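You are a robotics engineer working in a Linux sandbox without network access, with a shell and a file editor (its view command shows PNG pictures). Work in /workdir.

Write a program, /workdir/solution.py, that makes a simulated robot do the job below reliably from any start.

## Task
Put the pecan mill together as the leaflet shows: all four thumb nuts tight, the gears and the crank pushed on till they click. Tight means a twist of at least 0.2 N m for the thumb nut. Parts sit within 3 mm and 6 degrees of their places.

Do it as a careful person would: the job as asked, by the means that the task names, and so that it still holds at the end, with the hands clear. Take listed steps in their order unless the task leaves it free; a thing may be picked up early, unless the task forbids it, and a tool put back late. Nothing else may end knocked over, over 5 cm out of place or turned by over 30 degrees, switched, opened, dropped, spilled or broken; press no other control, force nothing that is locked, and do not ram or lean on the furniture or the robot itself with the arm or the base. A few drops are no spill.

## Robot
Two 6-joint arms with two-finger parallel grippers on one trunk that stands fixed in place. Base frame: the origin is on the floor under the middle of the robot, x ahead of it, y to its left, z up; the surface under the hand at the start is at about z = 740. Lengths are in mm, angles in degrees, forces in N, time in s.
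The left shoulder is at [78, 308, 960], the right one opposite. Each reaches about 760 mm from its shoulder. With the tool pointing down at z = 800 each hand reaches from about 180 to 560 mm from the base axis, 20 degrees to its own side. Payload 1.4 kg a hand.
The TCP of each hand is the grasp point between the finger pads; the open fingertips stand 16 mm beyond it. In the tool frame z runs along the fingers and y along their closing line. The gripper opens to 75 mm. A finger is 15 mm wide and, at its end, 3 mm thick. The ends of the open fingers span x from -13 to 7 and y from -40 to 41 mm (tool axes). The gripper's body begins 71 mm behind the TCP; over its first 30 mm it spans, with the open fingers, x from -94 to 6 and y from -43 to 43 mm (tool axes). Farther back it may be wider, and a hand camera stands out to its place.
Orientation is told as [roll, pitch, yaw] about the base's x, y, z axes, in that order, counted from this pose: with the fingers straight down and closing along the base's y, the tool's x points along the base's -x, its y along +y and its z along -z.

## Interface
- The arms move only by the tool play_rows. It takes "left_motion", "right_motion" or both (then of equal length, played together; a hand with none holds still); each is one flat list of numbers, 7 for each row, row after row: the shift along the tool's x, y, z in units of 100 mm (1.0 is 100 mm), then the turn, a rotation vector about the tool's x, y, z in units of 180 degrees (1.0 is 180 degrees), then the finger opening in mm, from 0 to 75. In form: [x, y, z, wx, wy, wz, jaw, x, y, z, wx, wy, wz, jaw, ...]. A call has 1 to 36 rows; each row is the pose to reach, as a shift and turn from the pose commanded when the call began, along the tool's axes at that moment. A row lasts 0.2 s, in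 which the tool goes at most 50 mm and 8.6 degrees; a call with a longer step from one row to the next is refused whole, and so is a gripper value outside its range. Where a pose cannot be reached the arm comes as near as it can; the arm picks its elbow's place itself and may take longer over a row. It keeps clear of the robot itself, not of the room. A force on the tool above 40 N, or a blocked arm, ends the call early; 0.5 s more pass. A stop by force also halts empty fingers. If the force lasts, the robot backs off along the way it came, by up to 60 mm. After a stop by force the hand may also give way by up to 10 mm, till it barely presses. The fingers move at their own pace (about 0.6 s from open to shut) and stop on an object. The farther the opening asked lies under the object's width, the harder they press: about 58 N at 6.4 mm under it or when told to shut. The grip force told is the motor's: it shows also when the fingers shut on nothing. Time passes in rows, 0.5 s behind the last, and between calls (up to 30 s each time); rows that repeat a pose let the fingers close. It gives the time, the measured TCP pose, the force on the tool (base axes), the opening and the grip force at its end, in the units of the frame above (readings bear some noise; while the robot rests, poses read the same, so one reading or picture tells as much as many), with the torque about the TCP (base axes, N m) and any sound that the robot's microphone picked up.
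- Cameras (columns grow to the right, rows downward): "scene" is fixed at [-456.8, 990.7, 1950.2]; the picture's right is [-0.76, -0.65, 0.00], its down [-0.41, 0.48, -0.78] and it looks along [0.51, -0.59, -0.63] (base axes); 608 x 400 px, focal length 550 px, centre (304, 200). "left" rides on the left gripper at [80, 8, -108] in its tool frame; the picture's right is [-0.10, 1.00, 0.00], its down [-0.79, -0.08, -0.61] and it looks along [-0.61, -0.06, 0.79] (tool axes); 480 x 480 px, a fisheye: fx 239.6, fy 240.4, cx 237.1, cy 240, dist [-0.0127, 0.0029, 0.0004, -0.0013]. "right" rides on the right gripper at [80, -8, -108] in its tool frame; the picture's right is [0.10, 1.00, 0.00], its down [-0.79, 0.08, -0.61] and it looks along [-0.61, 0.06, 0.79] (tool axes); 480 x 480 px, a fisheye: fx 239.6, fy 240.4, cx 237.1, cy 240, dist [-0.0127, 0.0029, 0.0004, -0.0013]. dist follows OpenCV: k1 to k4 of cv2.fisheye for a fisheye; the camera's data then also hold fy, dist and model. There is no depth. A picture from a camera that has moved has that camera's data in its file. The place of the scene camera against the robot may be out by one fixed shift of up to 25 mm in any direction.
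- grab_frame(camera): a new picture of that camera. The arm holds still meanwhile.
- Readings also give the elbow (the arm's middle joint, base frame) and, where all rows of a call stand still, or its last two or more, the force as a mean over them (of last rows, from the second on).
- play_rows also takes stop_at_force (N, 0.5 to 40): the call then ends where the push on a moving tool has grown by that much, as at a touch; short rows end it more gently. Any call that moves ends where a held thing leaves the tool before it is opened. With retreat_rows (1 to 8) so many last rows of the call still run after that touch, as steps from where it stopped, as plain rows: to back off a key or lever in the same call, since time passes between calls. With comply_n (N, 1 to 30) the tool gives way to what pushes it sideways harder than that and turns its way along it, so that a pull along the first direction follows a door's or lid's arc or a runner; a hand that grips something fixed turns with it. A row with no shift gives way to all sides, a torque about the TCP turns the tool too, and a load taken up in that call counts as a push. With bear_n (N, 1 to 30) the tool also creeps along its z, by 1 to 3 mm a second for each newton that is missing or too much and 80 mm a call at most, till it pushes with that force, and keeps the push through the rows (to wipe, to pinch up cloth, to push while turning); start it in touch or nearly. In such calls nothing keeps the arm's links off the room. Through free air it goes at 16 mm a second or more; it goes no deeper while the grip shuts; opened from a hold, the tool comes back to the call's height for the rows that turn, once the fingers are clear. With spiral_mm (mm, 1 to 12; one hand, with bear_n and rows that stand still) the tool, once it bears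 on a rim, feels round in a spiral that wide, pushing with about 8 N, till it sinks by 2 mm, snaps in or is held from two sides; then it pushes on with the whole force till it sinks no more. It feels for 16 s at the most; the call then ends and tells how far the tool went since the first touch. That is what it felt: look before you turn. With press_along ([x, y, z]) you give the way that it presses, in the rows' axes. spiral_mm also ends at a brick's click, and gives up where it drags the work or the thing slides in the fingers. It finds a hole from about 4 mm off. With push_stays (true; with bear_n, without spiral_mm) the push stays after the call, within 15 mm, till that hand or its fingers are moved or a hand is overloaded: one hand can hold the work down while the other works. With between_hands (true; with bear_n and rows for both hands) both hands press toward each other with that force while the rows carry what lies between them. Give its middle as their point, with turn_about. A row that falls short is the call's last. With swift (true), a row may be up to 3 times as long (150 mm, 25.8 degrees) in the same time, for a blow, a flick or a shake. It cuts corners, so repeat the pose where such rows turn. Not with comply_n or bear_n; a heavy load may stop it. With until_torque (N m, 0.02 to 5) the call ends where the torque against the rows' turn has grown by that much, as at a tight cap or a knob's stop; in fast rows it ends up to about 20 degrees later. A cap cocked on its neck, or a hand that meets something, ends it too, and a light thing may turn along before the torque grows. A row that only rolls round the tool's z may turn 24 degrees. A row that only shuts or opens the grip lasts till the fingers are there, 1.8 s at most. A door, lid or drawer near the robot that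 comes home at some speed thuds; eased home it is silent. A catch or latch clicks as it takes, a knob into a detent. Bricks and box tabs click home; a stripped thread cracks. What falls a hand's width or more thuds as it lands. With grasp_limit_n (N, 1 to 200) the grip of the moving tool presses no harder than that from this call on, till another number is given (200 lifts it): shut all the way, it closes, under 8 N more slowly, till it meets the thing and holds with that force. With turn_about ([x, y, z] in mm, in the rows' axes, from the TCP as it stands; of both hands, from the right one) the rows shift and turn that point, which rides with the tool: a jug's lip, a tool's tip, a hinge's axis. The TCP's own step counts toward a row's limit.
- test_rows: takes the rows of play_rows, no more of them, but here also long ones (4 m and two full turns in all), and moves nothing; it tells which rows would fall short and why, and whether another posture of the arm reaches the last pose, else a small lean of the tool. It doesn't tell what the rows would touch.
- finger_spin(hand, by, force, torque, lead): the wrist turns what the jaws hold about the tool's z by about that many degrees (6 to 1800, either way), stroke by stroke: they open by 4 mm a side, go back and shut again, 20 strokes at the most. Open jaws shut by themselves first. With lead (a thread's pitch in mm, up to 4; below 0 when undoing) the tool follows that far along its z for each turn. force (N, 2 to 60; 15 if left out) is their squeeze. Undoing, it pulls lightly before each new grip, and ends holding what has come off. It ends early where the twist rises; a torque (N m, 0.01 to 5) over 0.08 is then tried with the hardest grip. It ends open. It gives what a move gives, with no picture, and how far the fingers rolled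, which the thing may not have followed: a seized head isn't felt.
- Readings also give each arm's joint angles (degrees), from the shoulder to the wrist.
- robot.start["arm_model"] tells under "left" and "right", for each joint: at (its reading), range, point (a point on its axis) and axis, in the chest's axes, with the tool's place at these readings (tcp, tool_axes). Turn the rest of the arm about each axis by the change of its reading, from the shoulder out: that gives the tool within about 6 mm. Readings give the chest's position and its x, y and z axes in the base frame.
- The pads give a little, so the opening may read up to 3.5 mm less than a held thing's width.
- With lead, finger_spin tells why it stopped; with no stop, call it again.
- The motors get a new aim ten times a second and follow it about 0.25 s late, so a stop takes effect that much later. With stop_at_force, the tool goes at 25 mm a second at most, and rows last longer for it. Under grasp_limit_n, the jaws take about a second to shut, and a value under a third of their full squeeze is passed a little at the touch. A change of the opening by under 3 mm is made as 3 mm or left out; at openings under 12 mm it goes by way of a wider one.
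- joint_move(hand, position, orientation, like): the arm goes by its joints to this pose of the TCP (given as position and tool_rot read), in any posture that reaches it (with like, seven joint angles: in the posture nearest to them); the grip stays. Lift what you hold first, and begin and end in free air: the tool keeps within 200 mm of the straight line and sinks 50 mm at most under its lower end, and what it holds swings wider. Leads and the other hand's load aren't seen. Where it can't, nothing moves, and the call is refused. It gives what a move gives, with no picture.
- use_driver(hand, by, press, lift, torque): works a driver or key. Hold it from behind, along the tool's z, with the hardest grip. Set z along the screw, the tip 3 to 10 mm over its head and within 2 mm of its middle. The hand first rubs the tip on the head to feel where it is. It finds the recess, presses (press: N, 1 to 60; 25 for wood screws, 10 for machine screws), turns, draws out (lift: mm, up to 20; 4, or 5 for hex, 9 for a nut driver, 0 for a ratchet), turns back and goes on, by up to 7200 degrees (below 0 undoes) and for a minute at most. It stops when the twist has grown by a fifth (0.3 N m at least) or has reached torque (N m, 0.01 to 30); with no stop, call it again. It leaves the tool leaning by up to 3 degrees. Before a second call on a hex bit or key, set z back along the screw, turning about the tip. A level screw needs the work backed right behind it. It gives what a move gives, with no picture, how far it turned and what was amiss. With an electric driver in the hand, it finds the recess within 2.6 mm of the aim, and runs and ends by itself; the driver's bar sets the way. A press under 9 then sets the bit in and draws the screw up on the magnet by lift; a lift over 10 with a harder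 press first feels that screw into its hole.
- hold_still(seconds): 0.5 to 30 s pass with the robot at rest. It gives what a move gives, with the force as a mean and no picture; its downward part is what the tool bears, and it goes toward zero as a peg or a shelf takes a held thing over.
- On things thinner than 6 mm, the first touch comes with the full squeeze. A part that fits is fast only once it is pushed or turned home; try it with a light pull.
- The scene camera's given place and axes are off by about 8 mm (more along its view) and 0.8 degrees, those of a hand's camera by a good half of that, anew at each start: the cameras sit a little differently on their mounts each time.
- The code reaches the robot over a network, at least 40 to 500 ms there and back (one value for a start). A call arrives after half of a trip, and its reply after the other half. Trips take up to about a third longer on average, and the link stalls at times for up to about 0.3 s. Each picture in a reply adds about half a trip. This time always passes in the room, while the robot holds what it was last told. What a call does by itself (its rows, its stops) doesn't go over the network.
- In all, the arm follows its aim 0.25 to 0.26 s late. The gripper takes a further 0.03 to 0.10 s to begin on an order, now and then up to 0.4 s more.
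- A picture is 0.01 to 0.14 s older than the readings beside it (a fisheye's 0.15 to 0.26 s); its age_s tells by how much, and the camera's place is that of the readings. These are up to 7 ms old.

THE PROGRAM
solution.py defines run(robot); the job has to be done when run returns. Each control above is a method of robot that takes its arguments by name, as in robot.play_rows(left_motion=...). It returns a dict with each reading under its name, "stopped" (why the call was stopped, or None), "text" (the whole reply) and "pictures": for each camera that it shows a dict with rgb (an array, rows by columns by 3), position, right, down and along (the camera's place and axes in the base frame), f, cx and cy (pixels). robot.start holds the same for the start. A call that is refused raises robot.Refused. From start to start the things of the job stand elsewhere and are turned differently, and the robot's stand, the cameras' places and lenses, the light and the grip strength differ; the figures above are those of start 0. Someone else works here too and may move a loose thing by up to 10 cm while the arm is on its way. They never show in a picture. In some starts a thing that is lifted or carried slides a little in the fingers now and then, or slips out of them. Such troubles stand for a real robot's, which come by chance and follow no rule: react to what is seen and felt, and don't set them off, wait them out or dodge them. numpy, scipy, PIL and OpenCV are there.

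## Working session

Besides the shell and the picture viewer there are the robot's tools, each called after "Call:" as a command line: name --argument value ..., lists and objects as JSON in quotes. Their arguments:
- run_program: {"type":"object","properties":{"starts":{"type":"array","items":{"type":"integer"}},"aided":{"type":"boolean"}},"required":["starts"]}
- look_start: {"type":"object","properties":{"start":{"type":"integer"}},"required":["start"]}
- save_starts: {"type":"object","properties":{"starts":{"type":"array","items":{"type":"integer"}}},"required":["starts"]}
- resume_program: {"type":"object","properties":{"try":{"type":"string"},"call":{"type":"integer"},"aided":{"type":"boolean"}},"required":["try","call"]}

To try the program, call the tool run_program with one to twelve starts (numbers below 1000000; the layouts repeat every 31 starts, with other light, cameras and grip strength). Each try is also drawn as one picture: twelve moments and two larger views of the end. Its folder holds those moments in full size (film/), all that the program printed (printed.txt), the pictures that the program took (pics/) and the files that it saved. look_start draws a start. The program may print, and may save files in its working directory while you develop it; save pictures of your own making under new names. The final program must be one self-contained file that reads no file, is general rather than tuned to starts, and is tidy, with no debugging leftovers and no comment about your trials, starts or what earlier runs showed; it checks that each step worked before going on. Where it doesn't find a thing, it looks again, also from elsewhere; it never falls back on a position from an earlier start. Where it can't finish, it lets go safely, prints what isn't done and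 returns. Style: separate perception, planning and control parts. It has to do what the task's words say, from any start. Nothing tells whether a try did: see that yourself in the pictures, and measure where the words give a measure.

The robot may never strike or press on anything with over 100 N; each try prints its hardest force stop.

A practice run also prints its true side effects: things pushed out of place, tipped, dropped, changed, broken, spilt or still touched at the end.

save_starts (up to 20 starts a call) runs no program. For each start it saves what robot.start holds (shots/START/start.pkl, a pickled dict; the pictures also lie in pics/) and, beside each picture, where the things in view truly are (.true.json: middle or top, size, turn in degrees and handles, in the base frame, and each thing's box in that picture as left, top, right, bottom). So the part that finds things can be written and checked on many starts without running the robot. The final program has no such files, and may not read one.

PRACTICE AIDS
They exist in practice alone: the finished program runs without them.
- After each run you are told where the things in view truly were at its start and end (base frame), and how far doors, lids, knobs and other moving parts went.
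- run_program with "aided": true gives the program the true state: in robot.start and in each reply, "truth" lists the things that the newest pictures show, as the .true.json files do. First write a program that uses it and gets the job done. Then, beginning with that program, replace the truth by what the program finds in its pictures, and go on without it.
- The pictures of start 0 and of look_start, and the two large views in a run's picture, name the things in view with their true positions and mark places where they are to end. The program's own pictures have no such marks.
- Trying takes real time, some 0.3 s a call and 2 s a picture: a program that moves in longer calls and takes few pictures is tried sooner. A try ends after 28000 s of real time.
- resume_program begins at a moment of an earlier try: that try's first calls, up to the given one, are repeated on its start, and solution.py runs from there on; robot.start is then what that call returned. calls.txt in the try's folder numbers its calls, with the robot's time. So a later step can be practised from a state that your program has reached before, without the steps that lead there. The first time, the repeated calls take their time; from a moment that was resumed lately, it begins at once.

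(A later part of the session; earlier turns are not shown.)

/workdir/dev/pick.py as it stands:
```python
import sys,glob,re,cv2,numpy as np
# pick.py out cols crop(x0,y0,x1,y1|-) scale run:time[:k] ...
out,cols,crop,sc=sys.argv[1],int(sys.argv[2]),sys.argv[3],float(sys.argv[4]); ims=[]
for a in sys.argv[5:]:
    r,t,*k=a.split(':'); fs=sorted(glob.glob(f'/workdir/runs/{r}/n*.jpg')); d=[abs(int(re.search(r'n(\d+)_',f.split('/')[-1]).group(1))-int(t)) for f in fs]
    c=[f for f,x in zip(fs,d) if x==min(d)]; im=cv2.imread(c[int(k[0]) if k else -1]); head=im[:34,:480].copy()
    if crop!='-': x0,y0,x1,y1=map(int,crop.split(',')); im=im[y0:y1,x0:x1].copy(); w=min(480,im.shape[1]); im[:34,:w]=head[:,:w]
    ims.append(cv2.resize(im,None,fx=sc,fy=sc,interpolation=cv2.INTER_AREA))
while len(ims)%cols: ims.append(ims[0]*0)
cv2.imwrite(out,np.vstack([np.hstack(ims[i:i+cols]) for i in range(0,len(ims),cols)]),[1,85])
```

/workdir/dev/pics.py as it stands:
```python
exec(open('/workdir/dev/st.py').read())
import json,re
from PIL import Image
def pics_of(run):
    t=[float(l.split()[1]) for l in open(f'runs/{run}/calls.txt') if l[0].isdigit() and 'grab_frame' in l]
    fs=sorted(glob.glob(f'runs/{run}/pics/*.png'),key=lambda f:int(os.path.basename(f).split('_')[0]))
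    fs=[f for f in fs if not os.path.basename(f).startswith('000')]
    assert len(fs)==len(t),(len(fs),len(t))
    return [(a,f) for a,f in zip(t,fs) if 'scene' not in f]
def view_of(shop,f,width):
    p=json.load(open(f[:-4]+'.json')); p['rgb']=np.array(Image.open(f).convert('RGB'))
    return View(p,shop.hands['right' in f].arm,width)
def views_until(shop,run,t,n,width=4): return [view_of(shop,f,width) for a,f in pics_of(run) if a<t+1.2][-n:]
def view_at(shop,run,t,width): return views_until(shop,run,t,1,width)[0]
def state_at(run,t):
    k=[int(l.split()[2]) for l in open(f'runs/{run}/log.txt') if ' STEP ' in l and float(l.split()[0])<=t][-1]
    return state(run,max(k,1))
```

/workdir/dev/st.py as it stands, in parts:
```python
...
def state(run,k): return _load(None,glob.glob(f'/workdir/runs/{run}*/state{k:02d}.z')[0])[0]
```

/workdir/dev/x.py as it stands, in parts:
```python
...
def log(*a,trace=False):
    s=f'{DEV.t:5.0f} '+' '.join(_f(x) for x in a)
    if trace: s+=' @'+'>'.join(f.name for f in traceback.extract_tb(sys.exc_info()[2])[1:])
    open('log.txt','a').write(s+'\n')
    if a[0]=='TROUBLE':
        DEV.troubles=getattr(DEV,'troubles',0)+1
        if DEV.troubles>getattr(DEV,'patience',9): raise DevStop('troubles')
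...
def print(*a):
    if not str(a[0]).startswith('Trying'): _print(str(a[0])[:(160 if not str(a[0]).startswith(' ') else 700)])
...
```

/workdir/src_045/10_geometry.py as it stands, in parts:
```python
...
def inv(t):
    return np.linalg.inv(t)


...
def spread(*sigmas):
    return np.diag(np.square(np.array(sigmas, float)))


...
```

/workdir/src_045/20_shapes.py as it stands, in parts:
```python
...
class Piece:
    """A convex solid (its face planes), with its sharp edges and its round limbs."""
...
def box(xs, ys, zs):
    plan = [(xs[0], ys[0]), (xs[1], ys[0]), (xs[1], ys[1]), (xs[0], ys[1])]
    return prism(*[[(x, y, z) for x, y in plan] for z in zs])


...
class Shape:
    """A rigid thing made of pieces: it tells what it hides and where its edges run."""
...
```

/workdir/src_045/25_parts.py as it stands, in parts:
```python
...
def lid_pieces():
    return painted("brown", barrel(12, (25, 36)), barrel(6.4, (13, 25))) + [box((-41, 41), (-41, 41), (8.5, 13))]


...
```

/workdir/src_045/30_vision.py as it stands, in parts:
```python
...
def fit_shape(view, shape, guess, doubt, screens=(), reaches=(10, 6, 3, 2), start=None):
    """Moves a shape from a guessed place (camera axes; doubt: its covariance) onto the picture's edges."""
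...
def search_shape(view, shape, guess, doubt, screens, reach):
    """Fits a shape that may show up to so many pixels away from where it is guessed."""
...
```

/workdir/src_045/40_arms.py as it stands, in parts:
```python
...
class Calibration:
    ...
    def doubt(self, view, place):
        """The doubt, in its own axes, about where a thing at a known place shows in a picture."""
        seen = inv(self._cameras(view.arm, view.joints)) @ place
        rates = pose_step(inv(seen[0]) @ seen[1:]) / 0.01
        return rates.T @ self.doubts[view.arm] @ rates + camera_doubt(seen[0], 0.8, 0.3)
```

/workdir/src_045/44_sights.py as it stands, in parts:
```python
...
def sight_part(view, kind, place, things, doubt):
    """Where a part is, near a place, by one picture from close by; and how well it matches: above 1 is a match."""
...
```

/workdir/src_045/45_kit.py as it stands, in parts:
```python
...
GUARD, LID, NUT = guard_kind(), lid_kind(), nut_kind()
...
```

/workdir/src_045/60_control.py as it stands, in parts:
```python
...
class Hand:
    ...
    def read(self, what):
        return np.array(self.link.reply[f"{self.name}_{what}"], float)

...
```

```bash
cd /workdir && sed -n 1,108p src/25_parts.py; cat dev/st.py; sed -n 75,207p src/43_finder.py
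```

```text
# ---------------------------------------------------------------- the kit and the hand
# The mill's axes: origin on the bench under the rollers' gap, x along the mill, -y to its front, z up.

TABLE = 740.0
FLOOR, SILL, TOP, STUD_TOP = 5.5, 89.3, 149.4, 169.2
KNOB_OUT = 17.3  # how far the catch box's knob stands out
SLOT_Y, AXLE_X, AXLE_Z, PLATE = 44.0, 20.0, 114.2, 4.0
STUDS = [(x, y) for y in (44.0, -44.0) for x in (-74.0, 74.0)]
LEVEL = spin(X, 90)  # lays a z axis level, pointing to the front
SIGNS = (1, -1)


def frame_pieces():
    pieces = [box((-100, 100), (-76, 64), (2, FLOOR)), box((-40, 40), (-53, -35), (54.5, SILL)),
              box((-40, 40), (35, 53), (FLOOR, SILL))]
    for i in SIGNS:
        pieces.append(box((i * 44, i * 50), (-35, 35), (FLOOR, TOP)))
        for j in SIGNS:
            pieces += [box((i * 40, i * 88), (j * 35, j * 53), (FLOOR, TOP)),
                       box((i * 34.7, i * 40), (j * 49.5, j * 53), (SILL, TOP)),
                       box((i * 34.7, i * 40), (j * 35, j * 38.5), (SILL, TOP))]
    return pieces + [barrel(2.7, (TOP, STUD_TOP), stud) for stud in STUDS]


def bearing_pieces(paint, height, notched_on_top):
    notched, plain, sense = (height, 0, -1) if notched_on_top else (0, height, 1)
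    arcs = [circle(5.6, 0, 6, (x, notched), (0, 180 * sense))[:, :2] for x in (AXLE_X, -AXLE_X)]
    face = np.vstack([(-39, plain), (39, plain), (39, notched), *arcs, (-39, notched), (-39, plain)])
    edges = [line(np.insert(face, 1, y, axis=1)) for y in (-5, 5)]
    edges += [line([(x, -5, z), (x, 5, z)]) for x, z in face[:-1] if abs(z - notched) < 0.1 or z == plain]
    return [Piece(box((-39, 39), (-5, 5), (0, height)).corners, paint=paint)] + edges


def box_pieces():
    walls = [box((-35.5, 35.5), ys, (2, 44)) for ys in ((-41, -37.8), (54.8, 58))]
    walls += [box((i * 32.3, i * 35.5), (-37.8, 54.8), (2, 44)) for i in SIGNS]
    knob = [barrel(3.2, (41, 50), (0, 22)).moved(LEVEL), barrel(8, (50, 41 + KNOB_OUT), (0, 22)).moved(LEVEL)]
    return painted("wooden", box((-35.5, 35.5), (-41, 58), (0, 2)), *walls) + painted("brass", *knob)


def roller_pieces(paint, crank_end):
    shaft = [barrel(4.8, (-53, -32.4), rims=(True, False)), barrel(4.8, (32.4, 55), rims=(False, False)),
             barrel(3.9, (55, 73), rims=(False, not crank_end))] + [barrel(2.9, (73, 90), rims=(False, True))] * crank_end
    return [piece.moved(LEVEL) for piece in painted(paint, barrel(18, (-32.4, 32.4))) + painted("grey", *shaft)]


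def cradle_pieces():
    """What the rollers lie on, in the axes of either roller."""
    return [box((-20, 20), (i * 38, i * 49), (-29, -3)) for i in SIGNS]


def sheet(xs, ys, zs):
    """A thin slab, of which only the upper edges show."""
    slab = box(xs, ys, zs)
    return Piece(slab.corners, slab.edges[4:8])


def hopper_pieces():
    def strip(half, z):
        return np.array([(-half, -half, z), (half, -half, z), (half - 3.2, 3.2 - half, z), (3.2 - half, 3.2 - half, z)])

    walls = [prism(strip(29, PLATE), strip(39.1, 59.5)).moved(spin(Z, 90 * k)) for k in range(4)]
    holes = [line(circle(3.6, PLATE, 12, stud)) for stud in STUDS] + [line(circle(19.7, PLATE))]
    return painted("grey", sheet((-88, 88), (-53, 53), (0, PLATE)), *walls) + holes


def guard_pieces():
    bars = [sheet((-25, 25), (y - 2, y + 2), (0, 4)).moved(spin(Z, a)) for y in (-23, 0, 23) for a in (0, 90)]
    return painted("white", barrel(6.8, (27.5, 44.5)), barrel(2.9, (4, 27.5)), *bars)


def lid_pieces():
    return painted("brown", barrel(12, (25, 36)), barrel(6.4, (13, 25))) + [box((-41, 41), (-41, 41), (8.5, 13))]


def gear_pieces(paint):
    return painted(paint, barrel(18.9, (0, 9)), barrel(10.1, (9, 20))) + [line(circle(4, 20, 12)), line(circle(21.5, 9, 40))]


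def nut_pieces():
    return painted("black", barrel(13.1, (5, 17)), Piece(barrel(6, (0, 5)).corners)) + [line(circle(2.8, 17, 12))]


def crank_pieces():
    handle = barrel(6.5, (4.5, 29), (0, -59), 10.2, (True, False)), barrel(10.2, (29, 46), (0, -59), 7.8, (False, True))
    return painted("brown", *handle) + painted("grey", barrel(10.6, (0, 16)), box((-6.3, 6.3), (-64, 0), (0.5, 4.5)))


# A finger's sections, in tool axes: z, its sloping back's x, its straight front's x, its thickness.
FINGER = [(15.5, -6, 5, 2.6), (8, -12.5, 6.5, 2.8), (0, -19.3, 7, 3.9), (-10, -25.7, 7, 5.4), (-20, -32.1, 7, 8.6),
          (-30, -40.6, 7, 13), (-40, -49.3, 7, 17.2), (-50, -61.1, 7, 21.3), (-60, -80, 7, 23.7)]


@lru_cache(maxsize=64)
def hand_shape(jaw):
    """The fingers at an opening and the gripper's body, as the hand's own camera sees them."""
    pieces = [Piece(box((-94, 7), (-50, 50), (-101, -62)).corners)]
    for side in SIGNS:
        rings = [np.array([(front, side * (jaw / 2 + relief), z), (front, side * (jaw / 2 + thick), z),
                           (back, side * (jaw / 2 + relief + 2), z), (back, side * (jaw / 2 + relief), z)])
                 for z, back, front, thick in FINGER for relief in [max(0, -20 - z) / 20]]
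        pieces += [Piece(np.vstack(pair)) for pair in zip(rings, rings[1:])]
        pieces += [line([r[1] for r in rings[:-1]]), line([r[3] for r in rings[:-2]]), line(rings[0][:2])]
    return Shape(pieces, 1.5)


FRAME, CRADLE = Shape(frame_pieces(), 4.0), Shape(cradle_pieces())
CHEST = Shape([Piece(box((60, 155), (y, y + 110), (825, 895)).corners) for y in range(-440, 440, 110)])
# load a dev state offline:  shop=state('033_start96',2)
import sys,glob,types,os
os.chdir('/workdir')
M=types.ModuleType('solution'); sys.modules['solution']=M
src='\n'.join(open(f).read() for f in sorted(glob.glob('/workdir/src/*.py')))+open('/workdir/dev/w.py').read()
exec(compile(src,'sol','exec'),globals())
def log(*a,**k): print(*[_f(x) for x in a])
def note(*a): pass
print=_print
def state(run,k): return _load(None,glob.glob(f'/workdir/runs/{run}*/state{k:02d}.z')[0])[0]
        rests = kind.rests + kind.tumbles * fallen
        ways = [(rest, yaw) for rest in range(len(rests)) for yaw in stencils(kind, rest)]
        scores = np.array([sum(cv2.filter2D(self.shares[paint, layer], -1, weights)
                               for paint, layer, weights in stencils(kind, rest)[yaw]) for rest, yaw in ways])
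        best = scores.max(axis=0)
        peaks = np.argwhere((best >= cv2.dilate(best, np.ones((9, 9)))) & (best > 0.1))
        for i, j in peaks[np.argsort(-best[tuple(peaks.T)])[:count]]:
            near = np.s_[max(i - 4, 0):i + 5, max(j - 4, 0):j + 5]
            spots = self.grid[near][:, :, 0, :2].reshape(-1, 2)
            guesses = [Guess(score[near].max(), kind, flat_pose(*spots[score[near].argmax()], yaw, TABLE) @ rests[rest].place, rest == 0)
                       for (rest, yaw), score in zip(ways, scores)]
            yield sorted((g for g in guesses if g.score > 0.6 * best[i, j]), key=lambda g: -g.score)


def screens_for(view, things):
    there = inv(view.camera)
    return [view.hand] + [(shape, there @ place, 1.0) for shape, place in things]


def near_things(things, spot, reach=170):
    return [(shape, place) for shape, place in things if np.linalg.norm(apply(place, shape.centre) - spot) < shape.radius + reach]


def best_views(views, shape, place, things, count):
    """The pictures that show a thing the largest and least hidden."""
    points = apply(place, shape.centre + 0.6 * (shape.corners[::len(shape.corners) // 8] - shape.centre))
    rated = []
    for view in views:
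        camera = view.camera
        clear = view.sample(view.project(apply(inv(camera), points)), np.uint8(view.open_sight))[:] > 0
        for screen, at in things:
            clear &= ~screen.hides(apply(inv(at), points), apply(inv(at), camera[:3, 3]), 3.0)
        rated.append(clear.mean() ** 2 / np.linalg.norm(camera[:3, 3] - points.mean(axis=0)))
    return [views[k] for k in np.argsort(rated)[::-1][:count] if rated[k] > 1 / 900]


def paint_match(view, shape, place, screens):
    """By how much more a shape's paints show within its outline than round it."""
    whole = silhouette(view, shape, place)
    window = cv2.dilate(whole, np.ones((13, 13)))
    x, y, w, h = cv2.boundingRect(window)
    crop, sight = np.s_[y:y + h, x:x + w], view.open_sight.copy()
    for screen, at, _ in screens[1:]:
        sight &= (silhouette(view, screen, at) == 0) | (at[2, 3] > place[2, 3])
    around = (window > cv2.dilate(whole, np.ones((5, 5))))[crop] & sight[crop]
    if not around.any():
        return 0.0
    maps, matches = paint_maps(view, crop) / 255, []
    for paint in {p.paint for p in shape.pieces} - {None}:
        within = (silhouette(view, shape, place, [p for p in shape.pieces if p.paint == paint]) & sight)[crop] > 0
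        if within.any():
            shown = maps[..., PAINTS.index(paint)]
            matches.append(shown[within].mean() - shown[around].mean())
    return np.mean(matches or [0.0])


Find = namedtuple("Find", "score kind place sightings likeness", defaults=((), 0.0))


def measure(kind, start, views, screens, calibration):
    """Fits a lying part in several pictures at once, and rates how well it matches them: above 1 is a match."""
    shape, place = kind.shape, start
    doubts = [calibration.doubt(view, start) for view in views]
    for reach, sideways, yaw in ((9, 6, 6), (4, 1.5, 1.5)):
        loose = bench_doubt(place, sideways, min(sideways, kind.lift), yaw)
        fits = [search_shape(view, shape, inv(view.camera) @ place, doubt + loose, hidden, reach)
                for view, doubt, hidden in zip(views, doubts, screens)]
        measures = [(view.camera @ fit.place, (fit_noise(fit) + doubt) / (fit.score + 0.01) ** 2)
                    for view, fit, doubt in zip(views, fits, doubts)]
        place = merge(start, bench_doubt(start, 20, kind.lift, 20, 0.02), measures)
        if np.mean(sorted(fit.score for fit in fits)[-3:]) < 0.55 * kind.pass_mark:
            return Find(0.0, kind, start)
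    matches = np.array(sorted((fit.score, paint_match(view, shape, fit.place, hidden)) for view, fit, hidden in zip(views, fits, screens)))
    score = matches[-3:].mean(axis=0) @ (1, 0.3) / kind.pass_mark
    return Find(score, kind, place, list(zip(views, fits)), matches.mean(axis=0).sum() if kind.small else score)


def examine(guesses, views, things, calibration):
    """Tries the ways that a part may lie at a spot against the edges in the best pictures."""
    kind, spot = guesses[0].kind, guesses[0].place
    things = near_things(things, spot[:3, 3])
    views = best_views(views, kind.shape, spot, things, 5)
    if len(views) < 2:
        return Find(0.0, kind, spot)
    screens = [screens_for(view, things) for view in views]

    def promise(guess):
        return 0.5 * guess.score + 0.05 * guess.usual + np.mean([
            likely_shifts(view, kind.shape, inv(view.camera) @ guess.place, hidden, 9, 1)[0][1]
            for view, hidden in zip(views[:3], screens)])

    rivals, finds = sorted(guesses[:60 if kind.small else 24], key=promise, reverse=True) if len(guesses) > 1 else guesses, []
    while rivals and len(finds) < (7 if kind.small else 3 + len(kind.tumbles) // 2) and (not finds or finds[0][0].score > 0):
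        finds.append((measure(kind, rivals[0].place, views, screens, calibration), rivals[0]))
        rivals = [g for g in rivals if gap(g.place, finds[-1][1].place @ kind.turns)[1].min() > 40]
    likest = max(finds, key=lambda tried: tried[0].likeness * (1 + (0.02 if kind.small else 0.04) * tried[1].usual))[0]
    return likest._replace(score=max(find.score for find, _ in finds))


def overlaps(kind, place, things):
    core = apply(place, kind.shape.centre + 0.7 * (kind.balls[:, :3] - kind.shape.centre))
    return any(np.mean(shape.depth(apply(inv(at), core)) < 7) > 0.3 for shape, at in near_things(things, place[:3, 3], 60))


def find_parts(kind, count, fallen, votes, views, things, calibration):
    """Up to so many matches or near matches for a kind of part, apart from the things that are known."""
    finds = []
    for guesses in votes.guesses(kind, 8 + 4 * count, fallen):
        taken = things + [(kind.shape, find.place) for find in finds if find.score > 1.08]
        if len(taken) == len(things) + count:
            break
        if not overlaps(kind, guesses[0].place, taken):
            finds.append(examine(guesses, views, taken, calibration))
    chosen = []
    for find in sorted(finds, key=lambda find: -find.score):
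        if find.score > 0.75 and not overlaps(kind, find.place, things + [(kind.shape, other.place) for other in chosen]):
            chosen.append(find)
    return chosen[:count]


def bare_share(views, screens):
    """For each cell of the bench, the share of the pictures that show nothing there but wood or the screens."""
    grid = bench_grid(CELL)[:, :, 0]
    votes = seen = 0.1
    for view in views:
        light, red, blue = cv2.split(view.tint(np.s_[:, :]))
        rough = cv2.morphologyEx(light, cv2.MORPH_GRADIENT, np.ones((3, 3)))
        bare = ramp(rough, 0.22, 0.12) * ramp(abs(blue + 0.05), 0.2, 0.13) * ramp(abs(red + 0.5 * blue), 0.07, 0.04)
        points = apply(inv(view.camera), grid)
        pixels = view.project(points)
        weight = view.sample(pixels, np.uint8(sight_lines(view, screens, 5))) * np.minimum(1, 330 / np.linalg.norm(points, axis=-1)) ** 4
        votes, seen = votes + weight * view.sample(pixels, cv2.erode(bare, np.ones((3, 3)))), seen + weight
    return votes / seen
```

```bash
cd /workdir && cat > /tmp/a.py <<'EOF'
exec(open('/workdir/dev/pics.py').read())
import re
def lid(h,z0,top=False):
    sp=box((-h,h),(-h,h),(z0,8.5))
    return Shape(lid_pieces()+[Piece(sp.corners,np.array([e for e in sp.edges if e[:,2].min()<8]))],2.0)
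H=(33,34,35,36,37)
tot={}
for n in (167,169,170,171,173,174,176,177,178):
    run=f'045_start{n}'; shop=state(run,23); part=[p for p in shop.bench.loose if p.kind is LID][0]
    L=open(f'runs/{run}/log.txt',errors='ignore').read().split('STEP 23')[1].split('\n')
    ts=[float(l.split()[0]) for l in L if 'see hopper lid' in l][:2]
    pl=part.place
    for t in ts:
        v=view_at(shop,run,t,38); pl,m=sight_part(v,LID,pl,[],part.doubt+shop.calibration.doubt(v,pl))
        f=search_shape(v,LID.shape,inv(v.camera)@pl,spread(2,2,2,1,1,1),[v.hand],6)
        out=[]
        for h in H:
            for z0 in (0,1,2):
                s=lid(h,z0); sp=Shape(s.pieces[-1:],2.0)
                g=fit_shape(v,sp,f.place,spread(.05,.05,.05,.05,.05,.05),[v.hand,(LID.shape,f.place,0)],(2,))
                tot.setdefault((h,z0),[]).append(g.score*g.count)
        print(n,t,round(f.score,2),f.count,g.count)
for k,v in tot.items(): print(k,np.round(np.mean(v),1))
EOF
OMP_NUM_THREADS=1 python3 /tmp/a.py
```

```text
167 2877.0 0.66 272 42
167 2879.0 0.49 271 41
169 2833.0 0.67 272 42
169 2835.0 0.46 263 41
170 4033.0 0.57 313 45
170 4036.0 0.47 310 47
171 2912.0 0.57 272 41
171 2915.0 0.5 261 41
173 2550.0 0.7 325 0
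173 2552.0 0.69 296 0
174 2662.0 0.6 312 79
174 2664.0 0.55 315 79
176 2374.0 0.45 312 41
176 2415.0 0.63 313 41
177 3191.0 0.73 270 41
177 3193.0 0.5 271 41
178 3332.0 0.64 271 42
178 3334.0 0.47 265 41
(33, 0) 24.9
(33, 1) 31.1
(33, 2) 13.4
(34, 0) 7.4
(34, 1) 30.2
(34, 2) 30.1
(35, 0) 2.2
(35, 1) 25.1
(35, 2) 28.5
(36, 0) 6.2
(36, 1) 5.7
(36, 2) 29.2
(37, 0) 19.5
(37, 1) 11.1
(37, 2) 23.2
```

```bash
cd /workdir && grep -a -A75 "STEP 22" runs/045_start177/log.txt | cut -c1-150; python3 dev/pick.py v/b.jpg 3 - 0.7 045_start177:2964 045_start177:2985 045_start177:3010 
```

```text
 2938 STEP 22 putting the finger guard in calls 1178 cpu 180
 2938 take finger guard [458.0 -109.0 740.0] 1 cost 1.4 jaw 27.6 z [0.2 -0.6 -0.8]
 2956   see finger guard 1.53 [-2.3 -2.9 1.5 -0.5 0.2 -0.4]
 2958   see finger guard 1.47 [-0.6 0.4 1.0 -0.2 -0.1 0.0]
 2962   shut [-0.5 0.2 0.5 0.1 0.0 -0.4] w 13.1
 2964   held 0.67 SLID [1.4 -0.3 -13.9 0.2 -32.8 -0.1] w 13.1
 2964 hand over finger guard to grip 4
 2971   held 0.74  [2.8 -0.1 1.1 0.0 1.5 0.4] w 13.1
 2975   see finger guard 0.69 [6.5 -6.2 -5.5 0.7 1.2 -0.3]
 2978   see finger guard 0.64 [1.8 -1.6 0.1 -1.0 -2.0 0.7]
 2989   shut [-0.7 -2.1 2.0 0.4 0.1 -0.2] w 0.0
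 2989   missed [-0.9 -3.0 3.0 0.5 0.3 -0.1]
 2994 TROUBLE the fingers have missed the finger guard @put_in>fetch>regrasp>hand_over>seize
 2995 hand over finger guard to grip 4
 3000   held 0.76  [3.4 -0.1 -0.8 0.0 1.5 0.4] w 13.1
 3002   see finger guard 0.68 [5.2 -4.0 -2.1 0.3 1.7 -0.2]
 3004   see finger guard 0.6 [0.9 0.8 0.9 -0.1 -1.9 -0.0]
 3010   shut [0.0 0.0 -3.4 0.1 -0.3 0.3] w 0.0
 3010   missed [0.3 0.5 -1.7 -0.2 -0.4 0.1]
 3014 TROUBLE the fingers have missed the finger guard @put_in>fetch>regrasp>hand_over>seize
 3016 hand over finger guard to grip 4
 3020   held 0.75  [3.2 -0.0 -0.5 0.0 1.4 0.3] w 13.1
 3022   see finger guard 0.7 [4.8 -4.5 -5.9 0.7 1.2 -0.2]
 3024   see finger guard 0.63 [1.3 0.0 0.1 -0.3 -0.7 0.6]
 3034   shut [0.5 -0.7 0.8 0.2 0.1 0.3] w 0.0
 3034   missed [0.0 -0.3 0.9 0.1 0.0 0.2]
 3038 TROUBLE the fingers have missed the finger guard @put_in>fetch>regrasp>hand_over>seize
 3040 put back finger guard
 3110   inspect 5 [[[460.6 -112.5 740.0] [-0.0 0.0 10.0] 1.38] [[467.7 -106.3 739.9] [-0.0 -0.0 10.0] 1.35]] [[[463.0 -112.0 762.0] -167.0 0]]
 3110 search 0 3 [[finger guard [461.0 -113.0 740.0] 1.38]] doubtful []
 3110 take finger guard [468.0 -106.0 740.0] 1 cost 1.5 jaw 27.6 z [0.3 -0.4 -0.9]
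 3125   see finger guard 1.55 [-5.2 2.0 -1.1 0.1 0.5 -0.1]
 3128   see finger guard 1.53 [-0.4 -6.5 1.6 -0.5 -0.2 -0.3]
 3131   shut [1.5 0.3 -0.5 -0.1 0.5 0.2] w 12.8
 3133   held 0.76  [0.6 0.0 0.8 -0.4 0.3 -0.7] w 12.8
 3133 insert finger guard left z [0.4 0.2 -0.9]
 3140   held 0.81  [0.7 -0.1 2.1 -0.9 -0.6 -1.9] w 12.5
 3140   mill left 0.75 [-2.7 -1.5 1.8 0.2 0.3 -0.1]
 3144   held 0.67 SLID [0.3 -0.1 2.9 -1.0 -0.5 -1.8] w 12.5
 3144 TROUBLE the finger guard has slid in the fingers @put_in>insert>take_aim
 3144 insert finger guard left z [0.4 0.3 -0.9]
 3146   held 0.73  [-0.0 0.0 0.0 0.3 -0.2 0.0] w 12.5
 3146   mill left 0.71 [-2.0 -1.5 1.4 0.3 0.2 0.1]
 3153   aside 0.35 0.71 1.23 [1.0 0.1 -2.9 -0.5 0.1 0.5]
 3164   held 0.82  [-0.2 -0.0 1.4 0.4 0.4 -0.7] w 12.5
 3164   mill left 0.66 [-3.4 -3.1 1.9 0.1 0.5 -0.3]
 3166   mouth [0.3 -1.0 238.8] [TRUE [[1.9 1.0 240.0] -91 1 [957.0 1003.0]]]
 3168   in 51.6 52.5 [-0.5 -1.1 0.0]
 3170   in 44.5 43.1 [-0.7 -0.3 0.0]
 3171   in 35.1 34.3 [0.4 0.1 0.0]
 3173   in 26.3 24.6 [-1.0 -0.9 0.0]
 3174   in 16.6 14.6 [-0.6 0.3 0.0]
 3176   in 6.6 6.7 [-0.8 0.3 0.0]
 3178   in -1.3 -1.8 [-0.9 -0.9 -0.0]
 3179   in -3 -2.5 [-0.1 0.8 -0.0]
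 3184   mill left 0.7 [-2.5 -4.4 2.1 0.1 0.4 -0.2]
 3184   confirm finger guard 1.18 [-0.5 0.2 -2.0 -0.2 0.4 -0.0] [TRUE [[0.9 3.0 177.0] -91 0 [895.0 940.0]]]
 3184 STEP 23 putting the hopper lid in calls 1296 cpu 195
 3184 take hopper lid [556.0 -60.0 740.0] 1 cost 1.0 jaw 38 z [0.7 -0.4 -0.6]
 3191   see hopper lid 1.18 [0.3 -6.0 -0.1 -0.1 0.2 0.9]
 3193   see hopper lid 0.88 [-0.2 -0.3 0.6 0.0 -0.2 -0.1]
 3196   shut [-2.2 0.8 -0.0 -0.1 -0.1 -0.3] w 22.4
 3199   held 0.53 SLID [2.0 0.7 -18.6 0.3 -16.9 0.1] w 22.4
 3199 insert hopper lid left z [0.9 -0.0 -0.4]
 3205   held 0.49  [-2.6 -0.0 4.8 0.3 -2.9 1.5] w 22.4
 3205   mill left 0.71 [-0.3 -2.3 1.4 0.1 0.0 0.6]
 3212   aside 0.49 0.65 0.85 [7.1 -0.8 12.1 1.2 15.8 -4.1]
 3229   held 0.65  [1.3 -0.2 1.1 -2.9 3.8 2.6] w 22.4
 3229   mill left 0.64 [-0.7 -3.1 1.1 0.3 0.0 0.2]
 3231   mouth [-0.8 -0.9 243.9] [TRUE [[-2.1 2.0 241.0] -90 0 [963.0 1000.0]]]
 3233   in 11.7 11.8 [-0.7 -0.0 0.0]
 3235   in 3.8 4.4 [0.4 -0.0 0.0]
 3236   in -3 -0.4 [2.1 -1.0 -0.0]
 3242   mill left 0.79 [-0.9 -4.4 1.2 0.2 0.0 -0.2]
 3242   confirm hopper lid 1.26 [0.0 -0.4 -0.5 0.0 0.3 0.8] [TRUE [[0.9 2.0 221.0] -90 0 [943.0 979.0]]]
 3247 END cpu 197 MB 390
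```

View /workdir/v/b.jpg

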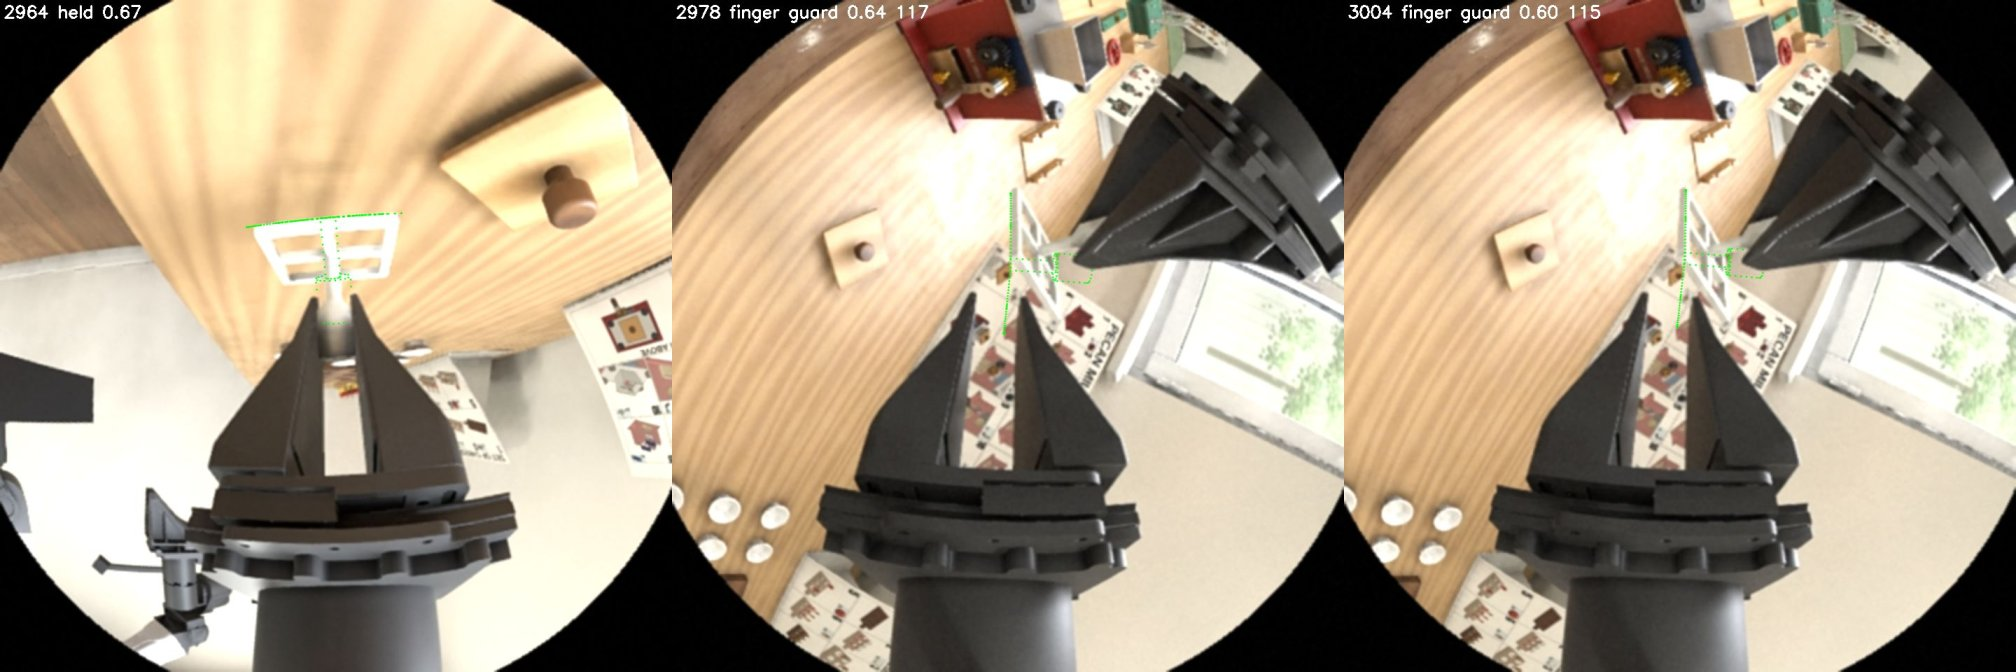

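```bash
cd /workdir && cat src/54_millplan.py; sed -n 43,110p src/48_bench.py; grep -a "shove\|drag [-1]\|STEP\|take \|lay \|rake" runs/045_start168/log.txt | head -64 | cut -c1-140; grep -ac UNSEEN runs/04[2-5]*/log.txt | grep -v ":0"
```

```text
# ---------------------------------------------------------------- planning: where the mill should stand

Shove = namedtuple("Shove", "way in_the_way kept_free")
BASE = Shape([box((-100, 100), (-76, 64), (0, FLOOR))])
LANE = Shape([box((-45, 45), (-190, -76), (0, FLOOR))])  # where the catch box is brought in
HARD_SEATS = [*WHITE_SEATS, *ROLLER_SEATS, *PRESS_SEATS, BOX_PUSH, BOX_START, *BLUE_SEATS, *NUT_SEATS]


def first_seat(kind):
    return BOX_START if kind is BOX else next(seat for seat in LEAFLET if seat.kind is kind)


def within_reach(arms, mill, limit, done):
    """True if the hands get at all seats but those that are done, with some room to spare before the chest."""
    def obstacles(seat):
        return [(ROBOT, shift(x=10))] + before(seat, mill)[1:]

    done = [*done, BOX_START, BOX_PUSH] if BOX_SEAT in done else done
    return (all(seat_costs(arms, seat, mill, obstacles(seat))[:, seat.kind.handy | (seat.kind is CRANK)].min()
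                - grip_costs(seat.kind)[seat.serving].min() < limit for seat in HARD_SEATS if seat not in done)
            and all(plan_sweep(arms, seat, mill, obstacles(seat)).arm for seat in NUT_SEATS if PRESS_SEATS[0] not in done))


def stranded(arms, bench, mill, parts):
    """Those of some loose parts that the mill, standing at a place, will keep the hands from when their turn comes."""
    return [part for part in parts if gap(part.place, mill)[0] < 300
            and not any_picks(arms, part, before(first_seat(part.kind), mill) + bench.cradles)]


def hemmed_in(arms, bench):
    """The loose parts that the hands would reach, but for the mill."""
    return [part for part in bench.loose if gap(part.place, bench.mill)[0] < 300
            and not any_picks(arms, part, bench.obstacles(*bench.loose)) and any_picks(arms, part, [(ROBOT, np.eye(4))] + bench.cradles)]


def plan_aside(arms, bench, holds, mill, kept_free, least=1.0):
    """Where to lay a part that must not stay where it is, with the mill to stand at a place."""
    part = holds[0].part
    seat = first_seat(part.kind)
    onward = np.minimum(seat_costs(arms, seat, mill, before(seat, mill)), np.where(part.kind.handy, 6, np.inf))
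    room = bench.room([part], kept_free)
    for clutter in (bench.clutter, []):
        obstacles = bench.obstacles(part) + before(seat, mill)[1:] + clutter
        put = plan_rest(arms, holds, onward, room, (part.place[:2, 3] + (380, 0)) / 2, obstacles, least)
        if put.hold:
            return put
    return NO_PUT


def stretch(mills):
    """By how much the mill stands too far from the shoulders, or its front too near the chest or averted, at a rough count."""
    def spans(*places):
        return np.array([[(mills @ place)[:, :2, 3] - arm_base(side)[:2] for place in places] for side in SIGNS])

    far = np.linalg.norm(spans(*[seat.place for seat in WHITE_SEATS + ROLLER_SEATS]), axis=-1).min(axis=0).max(axis=0)
    studs, front = spans(*[seat.place for seat in NUT_SEATS]), spans(shift(y=-300))[:, 0]
    behind = np.sum(unit(studs) * mills[:, :2, 0], axis=-1) * np.sign(STUDS)[:, :1]
    nuts = (np.linalg.norm(studs, axis=-1) - np.interp(behind, (-0.5, 0, 0.5), (600, 545, 475))).min(axis=0).max(axis=0)
    facing = np.sum(unit(front) * mills[:, :2, 1], axis=-1).max(axis=0)
    return np.max([far - 525, nuts, 4 * (138 - front[0, :, 0]), -900 * (facing + 0.5), 4 * (350 - mills[:, 0, 3])], axis=0)


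def flat_ways(start, goal):
    """Ways over the bench between two places: shifting and turning at once, or one after the other."""
    step, angle = goal[:3, 3] - start[:3, 3], wrap(yaw_of(goal) - yaw_of(start))
    shares = np.linspace(0, 1, int(np.linalg.norm(step) / 20 + abs(angle) / 10) + 2)
    late, early = np.clip(2 * shares - 1, 0, 1), np.clip(2 * shares, 0, 1)
    for shifts, turns in ((shares, shares), (early, late), (late, early)):
        way = np.tile(start, (len(shares), 1, 1))
        way[:, :3, 3] += shifts[:, None] * step
        way[:, :3, :3] = Rotation.from_rotvec(np.radians(angle * turns)[:, None] * Z).as_matrix() @ start[:3, :3]
        yield way


def flat_distance(shape, places, points):
    """For each place of an oblong shape, the distance of points on the bench from it."""
    local = (points - places[:, None, :2, 3]) @ places[:, :2, :2]
    return np.maximum(shape.corners[:, :2].min(0) - local, local - shape.corners[:, :2].max(0)).max(axis=-1)


def shoves(bench, goals, covered):
    """For each goal of the mill that nothing fixed bars, the cheapest way there with the parts that lie in it."""
    barred = np.any([footprint(cradle) for cradle in bench.cradles] + [covered], axis=0)
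    brink = distance_transform_edt(~bench.top) > 24 / CELL
    rims = [cells & ~cv2.erode(np.uint8(cells), np.ones((3, 3))).astype(bool) for cells in (barred, brink)]
    groups = [CELLS[rim][::2] for rim in rims] + [apply(part.place, part.kind.balls[::8, :3])[:, :2] for part in bench.loose]
    points, owner = np.vstack(groups), np.repeat(np.arange(len(groups)), [len(group) for group in groups])
    near = np.linalg.norm(points - bench.mill[:2, 3], axis=1) < 480
    points, owner = points[near], owner[near]
    needed = np.minimum(12, flat_distance(BASE, bench.mill[None], points)[0] - 2)
    in_lane = ~np.isin(owner, [1] + [2 + k for k, part in enumerate(bench.loose) if part.kind is BOX])
    for index, goal in enumerate(goals):
        lane = set(owner[in_lane & (flat_distance(LANE, goal[None], points)[0] < np.where(owner, 6, -6))])
        options = []
        for way in flat_ways(bench.mill, goal) if 0 not in lane else ():
            hit = lane | set(owner[flat_distance(BASE, way, points).min(axis=0) < needed])
            if not hit & ({0, 1} | {2 + k for k, part in enumerate(bench.loose) if part in bench.fixed}):
                options.append((index, way, [bench.loose[k - 2] for k in hit]))
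        if options:
            yield min(options, key=lambda option: len(option[2]))


def coverings(covered):
    """The cells that do not look bare: all of them, those in large patches, which cannot be mere glare, and none."""
    _, labels, patches, _ = cv2.connectedComponentsWithStats(np.uint8(covered))
    return covered, covered & (patches[labels, cv2.CC_STAT_AREA] * CELL ** 2 > 2000), covered & False


def shove_along(way, in_the_way):
    swept = [footprint((BASE, a), (BASE, b)) for a, b in zip(way, way[1:])] + [footprint((LANE, way[-1]))]
    return Shove(way, in_the_way, np.any(swept, axis=0))


def plan_shove(arms, bench, goal, drags):
    """A way for the mill to where the hands reach all its seats; it may also stay. After some drags to a goal, near it will do."""
    if goal is not None:
        far, wide = gap(bench.mill, goal)
        limit = 2.4 + 1.1 * drags if far > 6 or wide > 3 else 8
        there = far < 14 + 2 * drags and wide < 6 and within_reach(arms, bench.mill, limit, bench.seated)
        for covered in coverings(bench.covered):
            for _, way, in_the_way in shoves(bench, np.array([bench.mill, goal][not there:]), covered):
                return shove_along(way, in_the_way)
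    goals = np.array([bench.mill] + [flat_pose(x, y, yaw, TABLE) for x in range(360, 500, 15) for y in range(-250, 270, 25)
                                     for yaw in range(-225, 50, 15)])
    far, wide = gap(bench.mill, goals)
    costs = (far + wide > 0) + far / 150 + wide / 60 + np.maximum(stretch(goals) + 20, 0) / 20
    costs += sum(5 * (np.add(*gap(place, goals) * np.array([[1], [2]])) < 60) for place in bench.shunned)
    order = np.argsort(np.where(stretch(goals) < 20, costs, np.inf))[:1300]
    every, large, none = coverings(bench.covered)
    awkward = hemmed_in(arms, bench) + [part for part in bench.loose if part.kind in ROLLERS]
    for covered, limit, wary in ((every, 2.4, True), (large, 2.4, True), (large, 5, True), (large, 5, False), (none, 5, False)):
        options = sorted(shoves(bench, goals[order], covered), key=lambda option: costs[order[option[0]]] + 0.8 * len(option[2]))
        for _, way, in_the_way in options[:20]:
            if within_reach(arms, way[-1], limit, bench.seated) and not (wary and stranded(arms, bench, way[-1], awkward)):
                return shove_along(way, in_the_way)
    return None


def plan_drag(arms, bench, way, clutter):
    """The arm and the grip that take the mill the farthest along a way, and how many of its places that covers."""
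    best, obstacles = (np.inf, None, None, 0), [(ROBOT, np.eye(4))] + bench.things(*bench.seated)[1:] + clutter
    tools = np.array([grip.tool for grip in MILL.grips])
    tipping = max(abs(unit((inv(a) @ b)[:3, 3])[1]) for a, b in zip(way, way[1:])) * (tools[:, 2, 3] - 112) / 8
    for arm in arms:
        costs = strain(arm, backed(way[0] @ tools, (0, 20, 50)), 30, bench.obstacles() + clutter) + grip_costs(MILL)
        for count in range(2, len(way) + 1):
            step = np.concatenate([(way[count - 2] @ tools)[:, None], backed(way[count - 1] @ tools, (0, 45))], axis=1)
            costs = np.maximum(costs, strain(arm, step, 30, obstacles, 4.0) + grip_costs(MILL))
            rating = (costs + tipping).min() - 10 * count / len(way)
            if rating < best[0]:
                best = rating, arm, MILL.grips[(costs + tipping).argmin()], count
    return best[1:]
class Part:
    def __init__(self, kind, place, tried=()):
        self.kind, self.place = kind, grounded(kind, place)
        self.tried = tried  # tool poses at which a part of its kind has not been taken well
        self.put_back = 0  # how often it has been laid down again for want of a sure hold

    @property
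    def doubt(self):
        return bench_doubt(self.place, 6, self.kind.lift, 4)

    @property
    def strikes(self):
        return sum(gap(tool, self.place)[0] < 70 for tool in self.tried)

    def shunned(self, tools):
        """What some tool poses cost for being like those that have been tried."""
        return sum(4 * (np.add(*gap(tool, tools)) < 22) for tool in self.tried)


class Bench:
    """The mill's place, the places of its seated parts in its axes, the loose parts, and what else takes up room."""

    def __init__(self, mill):
        self.mill, self.seated, self.turned, self.loose, self.cradles = mill, {}, {}, [], []
        self.fixed, self.shunned = [], []  # parts that cannot be moved aside, and places of the mill that have not served
        self.spurned, self.handled = [], set()  # arms and grips that have not served, and kinds that may have fallen
        self.tried = defaultdict(list)
        self.covered, self.top, self.clutter = np.zeros(CELLS.shape[:2], bool), np.zeros(CELLS.shape[:2], bool), []

    def add(self, kind, place):
        self.loose.append(Part(kind, place, self.tried[kind]))
        if kind in ROLLERS and place[2, 3] > TABLE + 23.5:
            self.cradles.append((CRADLE, flat_pose(*place[:2, 3], heading(place[:3, 1]) - 90, place[2, 3])))
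            self.match_rollers()

    def match_rollers(self):
        """Rollers that share a cradle point the same way, which the silver one's long shaft shows best."""
        pair = [part for kind in ROLLERS for part in self.loose if part.kind is kind and part.place[2, 3] > TABLE + 23.5]
        if len(pair) == 2 and pair[0].place[:3, 1] @ pair[1].place[:3, 1] < -0.9:
            pair[0].place = pair[0].place @ spin(Z, 180)

    def lacking(self, *held):
        """How many parts of each kind are not accounted for."""
        known = [thing.kind for thing in [*self.loose, *self.seated, *held]]
        return {kind: count - known.count(kind) for kind, count in KIT.items() if count > known.count(kind)}

    def things(self, *without):
        """Shapes with their places, but for some loose parts or seats."""
        return ([(FRAME, self.mill)] + self.cradles
                + [(seat.kind.shape, self.mill @ place) for seat, place in self.seated.items() if seat not in without]
                + [(part.kind.shape, part.place) for part in self.loose if part not in without])

    def obstacles(self, *without):
        return [(ROBOT, np.eye(4))] + self.things(*without)

    def chart(self, bare):
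        """Takes note of the cells that do not look bare. Between and behind the known things there surely is bench."""
        things = self.things()
        self.top |= footprint(*things, *[(shape, shift(150, 100 * i) @ place) for shape, place in things for i in SIGNS])
        self.covered = opened(~bare, 2)
        self.clutter = [(Clutter(self.covered & ~footprint(*things)), np.eye(4))]

    def room(self, without=(), kept_free=False):
        """For each cell the distance to the nearest thing; the bench is taken to end just beyond its sure part."""
        taken = self.covered | kept_free | (distance_transform_edt(~self.top) > 12 / CELL)
        for thing in self.things(*without):
            taken |= footprint(thing)
        return CELL * distance_transform_edt(~taken)
    0 STEP 0 finding the parts calls 0 cpu 2
  235 STEP 1 standing the frame within reach calls 75 cpu 25
  235 shove [495.0 75.0] -75 5 [black gear]
  235 take black gear [362.0 104.0 740.0] -1 cost 1.3 jaw 34 z [0.1 0.5 -0.9]
  290 lay black gear [448.0 -96.0 740.0]
  308 drag 1 6 5 5 to [495.0 75.0] -75
  352 shove [490.0 78.0] -73 2 []
  352 STEP 2 putting the catch box in calls 122 cpu 70
  352 take catch box [396.0 285.0 740.0] 1 cost 4.9 jaw 17.2 z [-0.0 -0.2 -1.0]
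  420 STEP 3 sliding the catch box home calls 153 cpu 72
  446 STEP 4 putting the white bearing in calls 160 cpu 72
  446 take white bearing [422.0 409.0 744.0] 1 cost 3.1 jaw 24 z [-0.0 0.5 -0.9]
  524 take white bearing [433.0 545.0 740.0] 1 cost 3.2 jaw 24 z [-0.1 0.5 -0.9]
  606 STEP 5 putting the white bearing in calls 231 cpu 77
  606 take white bearing [459.0 416.0 747.0] 1 cost 4.0 jaw 39 z [0.0 0.0 -1.0]
  622 take white bearing [446.0 415.0 749.0] 1 cost 3.6 jaw 39 z [-0.0 0.2 -1.0]
  753 STEP 6 putting the black roller in calls 298 cpu 88
  753 take black roller [711.0 299.0 768.0] 1 cost 2.0 jaw 50 z [0.8 0.2 -0.6]
  903 STEP 7 putting the silver roller in calls 366 cpu 94
  903 take silver roller [733.0 234.0 767.0] 1 cost 3.4 jaw 50 z [0.8 0.0 -0.6]
 1052 STEP 8 putting the blue bearing in calls 435 cpu 101
 1052 take blue bearing [653.0 400.0 740.0] 1 cost 2.0 jaw 24 z [0.6 0.4 -0.6]
 1118 STEP 9 putting the blue bearing in calls 466 cpu 103
 1118 take blue bearing [585.0 508.0 740.0] 1 cost 4.4 jaw 24 z [-0.0 0.8 -0.6]
 1195 STEP 10 putting the hopper in calls 503 cpu 105
 1195 take hopper [587.0 -164.0 740.0] -1 cost 0.8 jaw 17.2 z [0.7 0.2 -0.6]
 1270 take hopper [604.0 -152.0 740.0] -1 cost 0.7 jaw 17.2 z [0.7 0.3 -0.6]
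 1321 STEP 11 putting the thumb nut in calls 565 cpu 110
 1321 take thumb nut [336.0 -184.0 740.0] 1 cost 2.2 jaw 40 z [0.4 -0.5 -0.8]
 1398 STEP 12 tightening the thumb nut calls 602 cpu 112
 1624 STEP 13 putting the thumb nut in calls 648 cpu 113
 1624 take thumb nut [367.0 188.0 740.0] 1 cost 1.6 jaw 40 z [-0.1 -0.1 -1.0]
 1651 lay thumb nut [352.0 84.0 740.0]
 1675 take thumb nut [352.0 84.0 740.0] -1 cost 2.5 jaw 40 z [0.2 0.7 -0.6]
 1750 STEP 14 tightening the thumb nut calls 709 cpu 117
 2035 STEP 15 putting the thumb nut in calls 785 cpu 119
 2035 take thumb nut [617.0 92.0 740.0] 1 cost 8.4 jaw 40 z [0.2 -0.6 -0.8]
 2152 STEP 16 tightening the thumb nut calls 833 cpu 120
 2379 STEP 17 putting the thumb nut in calls 880 cpu 121
 2643 STEP 18 tightening the thumb nut calls 978 cpu 191
 2996 STEP 19 putting the black gear in calls 1096 cpu 262
 2996 take black gear [448.0 -96.0 740.0] -1 cost 1.9 jaw 34 z [-0.1 0.3 -0.9]
 3126 STEP 20 putting the brass gear in calls 1153 cpu 264
 3126 take brass gear [402.0 -239.0 740.0] -1 cost 2.1 jaw 34 z [0.1 -0.3 -0.9]
 3237 STEP 21 putting the crank in calls 1208 cpu 266
 3237 take crank [388.0 -31.0 751.0] 1 cost 3.4 jaw 35 z [0.6 0.0 -0.8]
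 3310 take crank [407.0 -25.0 751.0] -1 cost 3.4 jaw 35 z [0.6 0.1 -0.8]
 3337 take crank [412.0 -24.0 751.0] -1 cost 4.3 jaw 18 z [-0.1 0.2 -1.0]
 3362 lay crank [444.0 -85.0 751.0]
 3380 take crank [444.0 -85.0 751.0] -1 cost 3.3 jaw 35 z [0.7 0.3 -0.7]
 3408 take crank [451.0 -84.0 751.0] 1 cost 5.6 jaw 35 z [0.5 0.2 -0.8]
 3533 STEP 22 putting the finger guard in calls 1329 cpu 280
 3533 take finger guard [328.0 -263.0 740.0] 1 cost 2.3 jaw 27.6 z [0.2 -0.6 -0.8]
 3605 STEP 23 putting the hopper lid in calls 1363 cpu 281
 3605 take hopper lid [428.0 -381.0 740.0] -1 cost 1.2 jaw 38 z [0.6 0.5 -0.6]
 3728 take hopper lid [483.0 -332.0 740.0] -1 cost 1.1 jaw 38 z [0.7 -0.2 -0.6]
```

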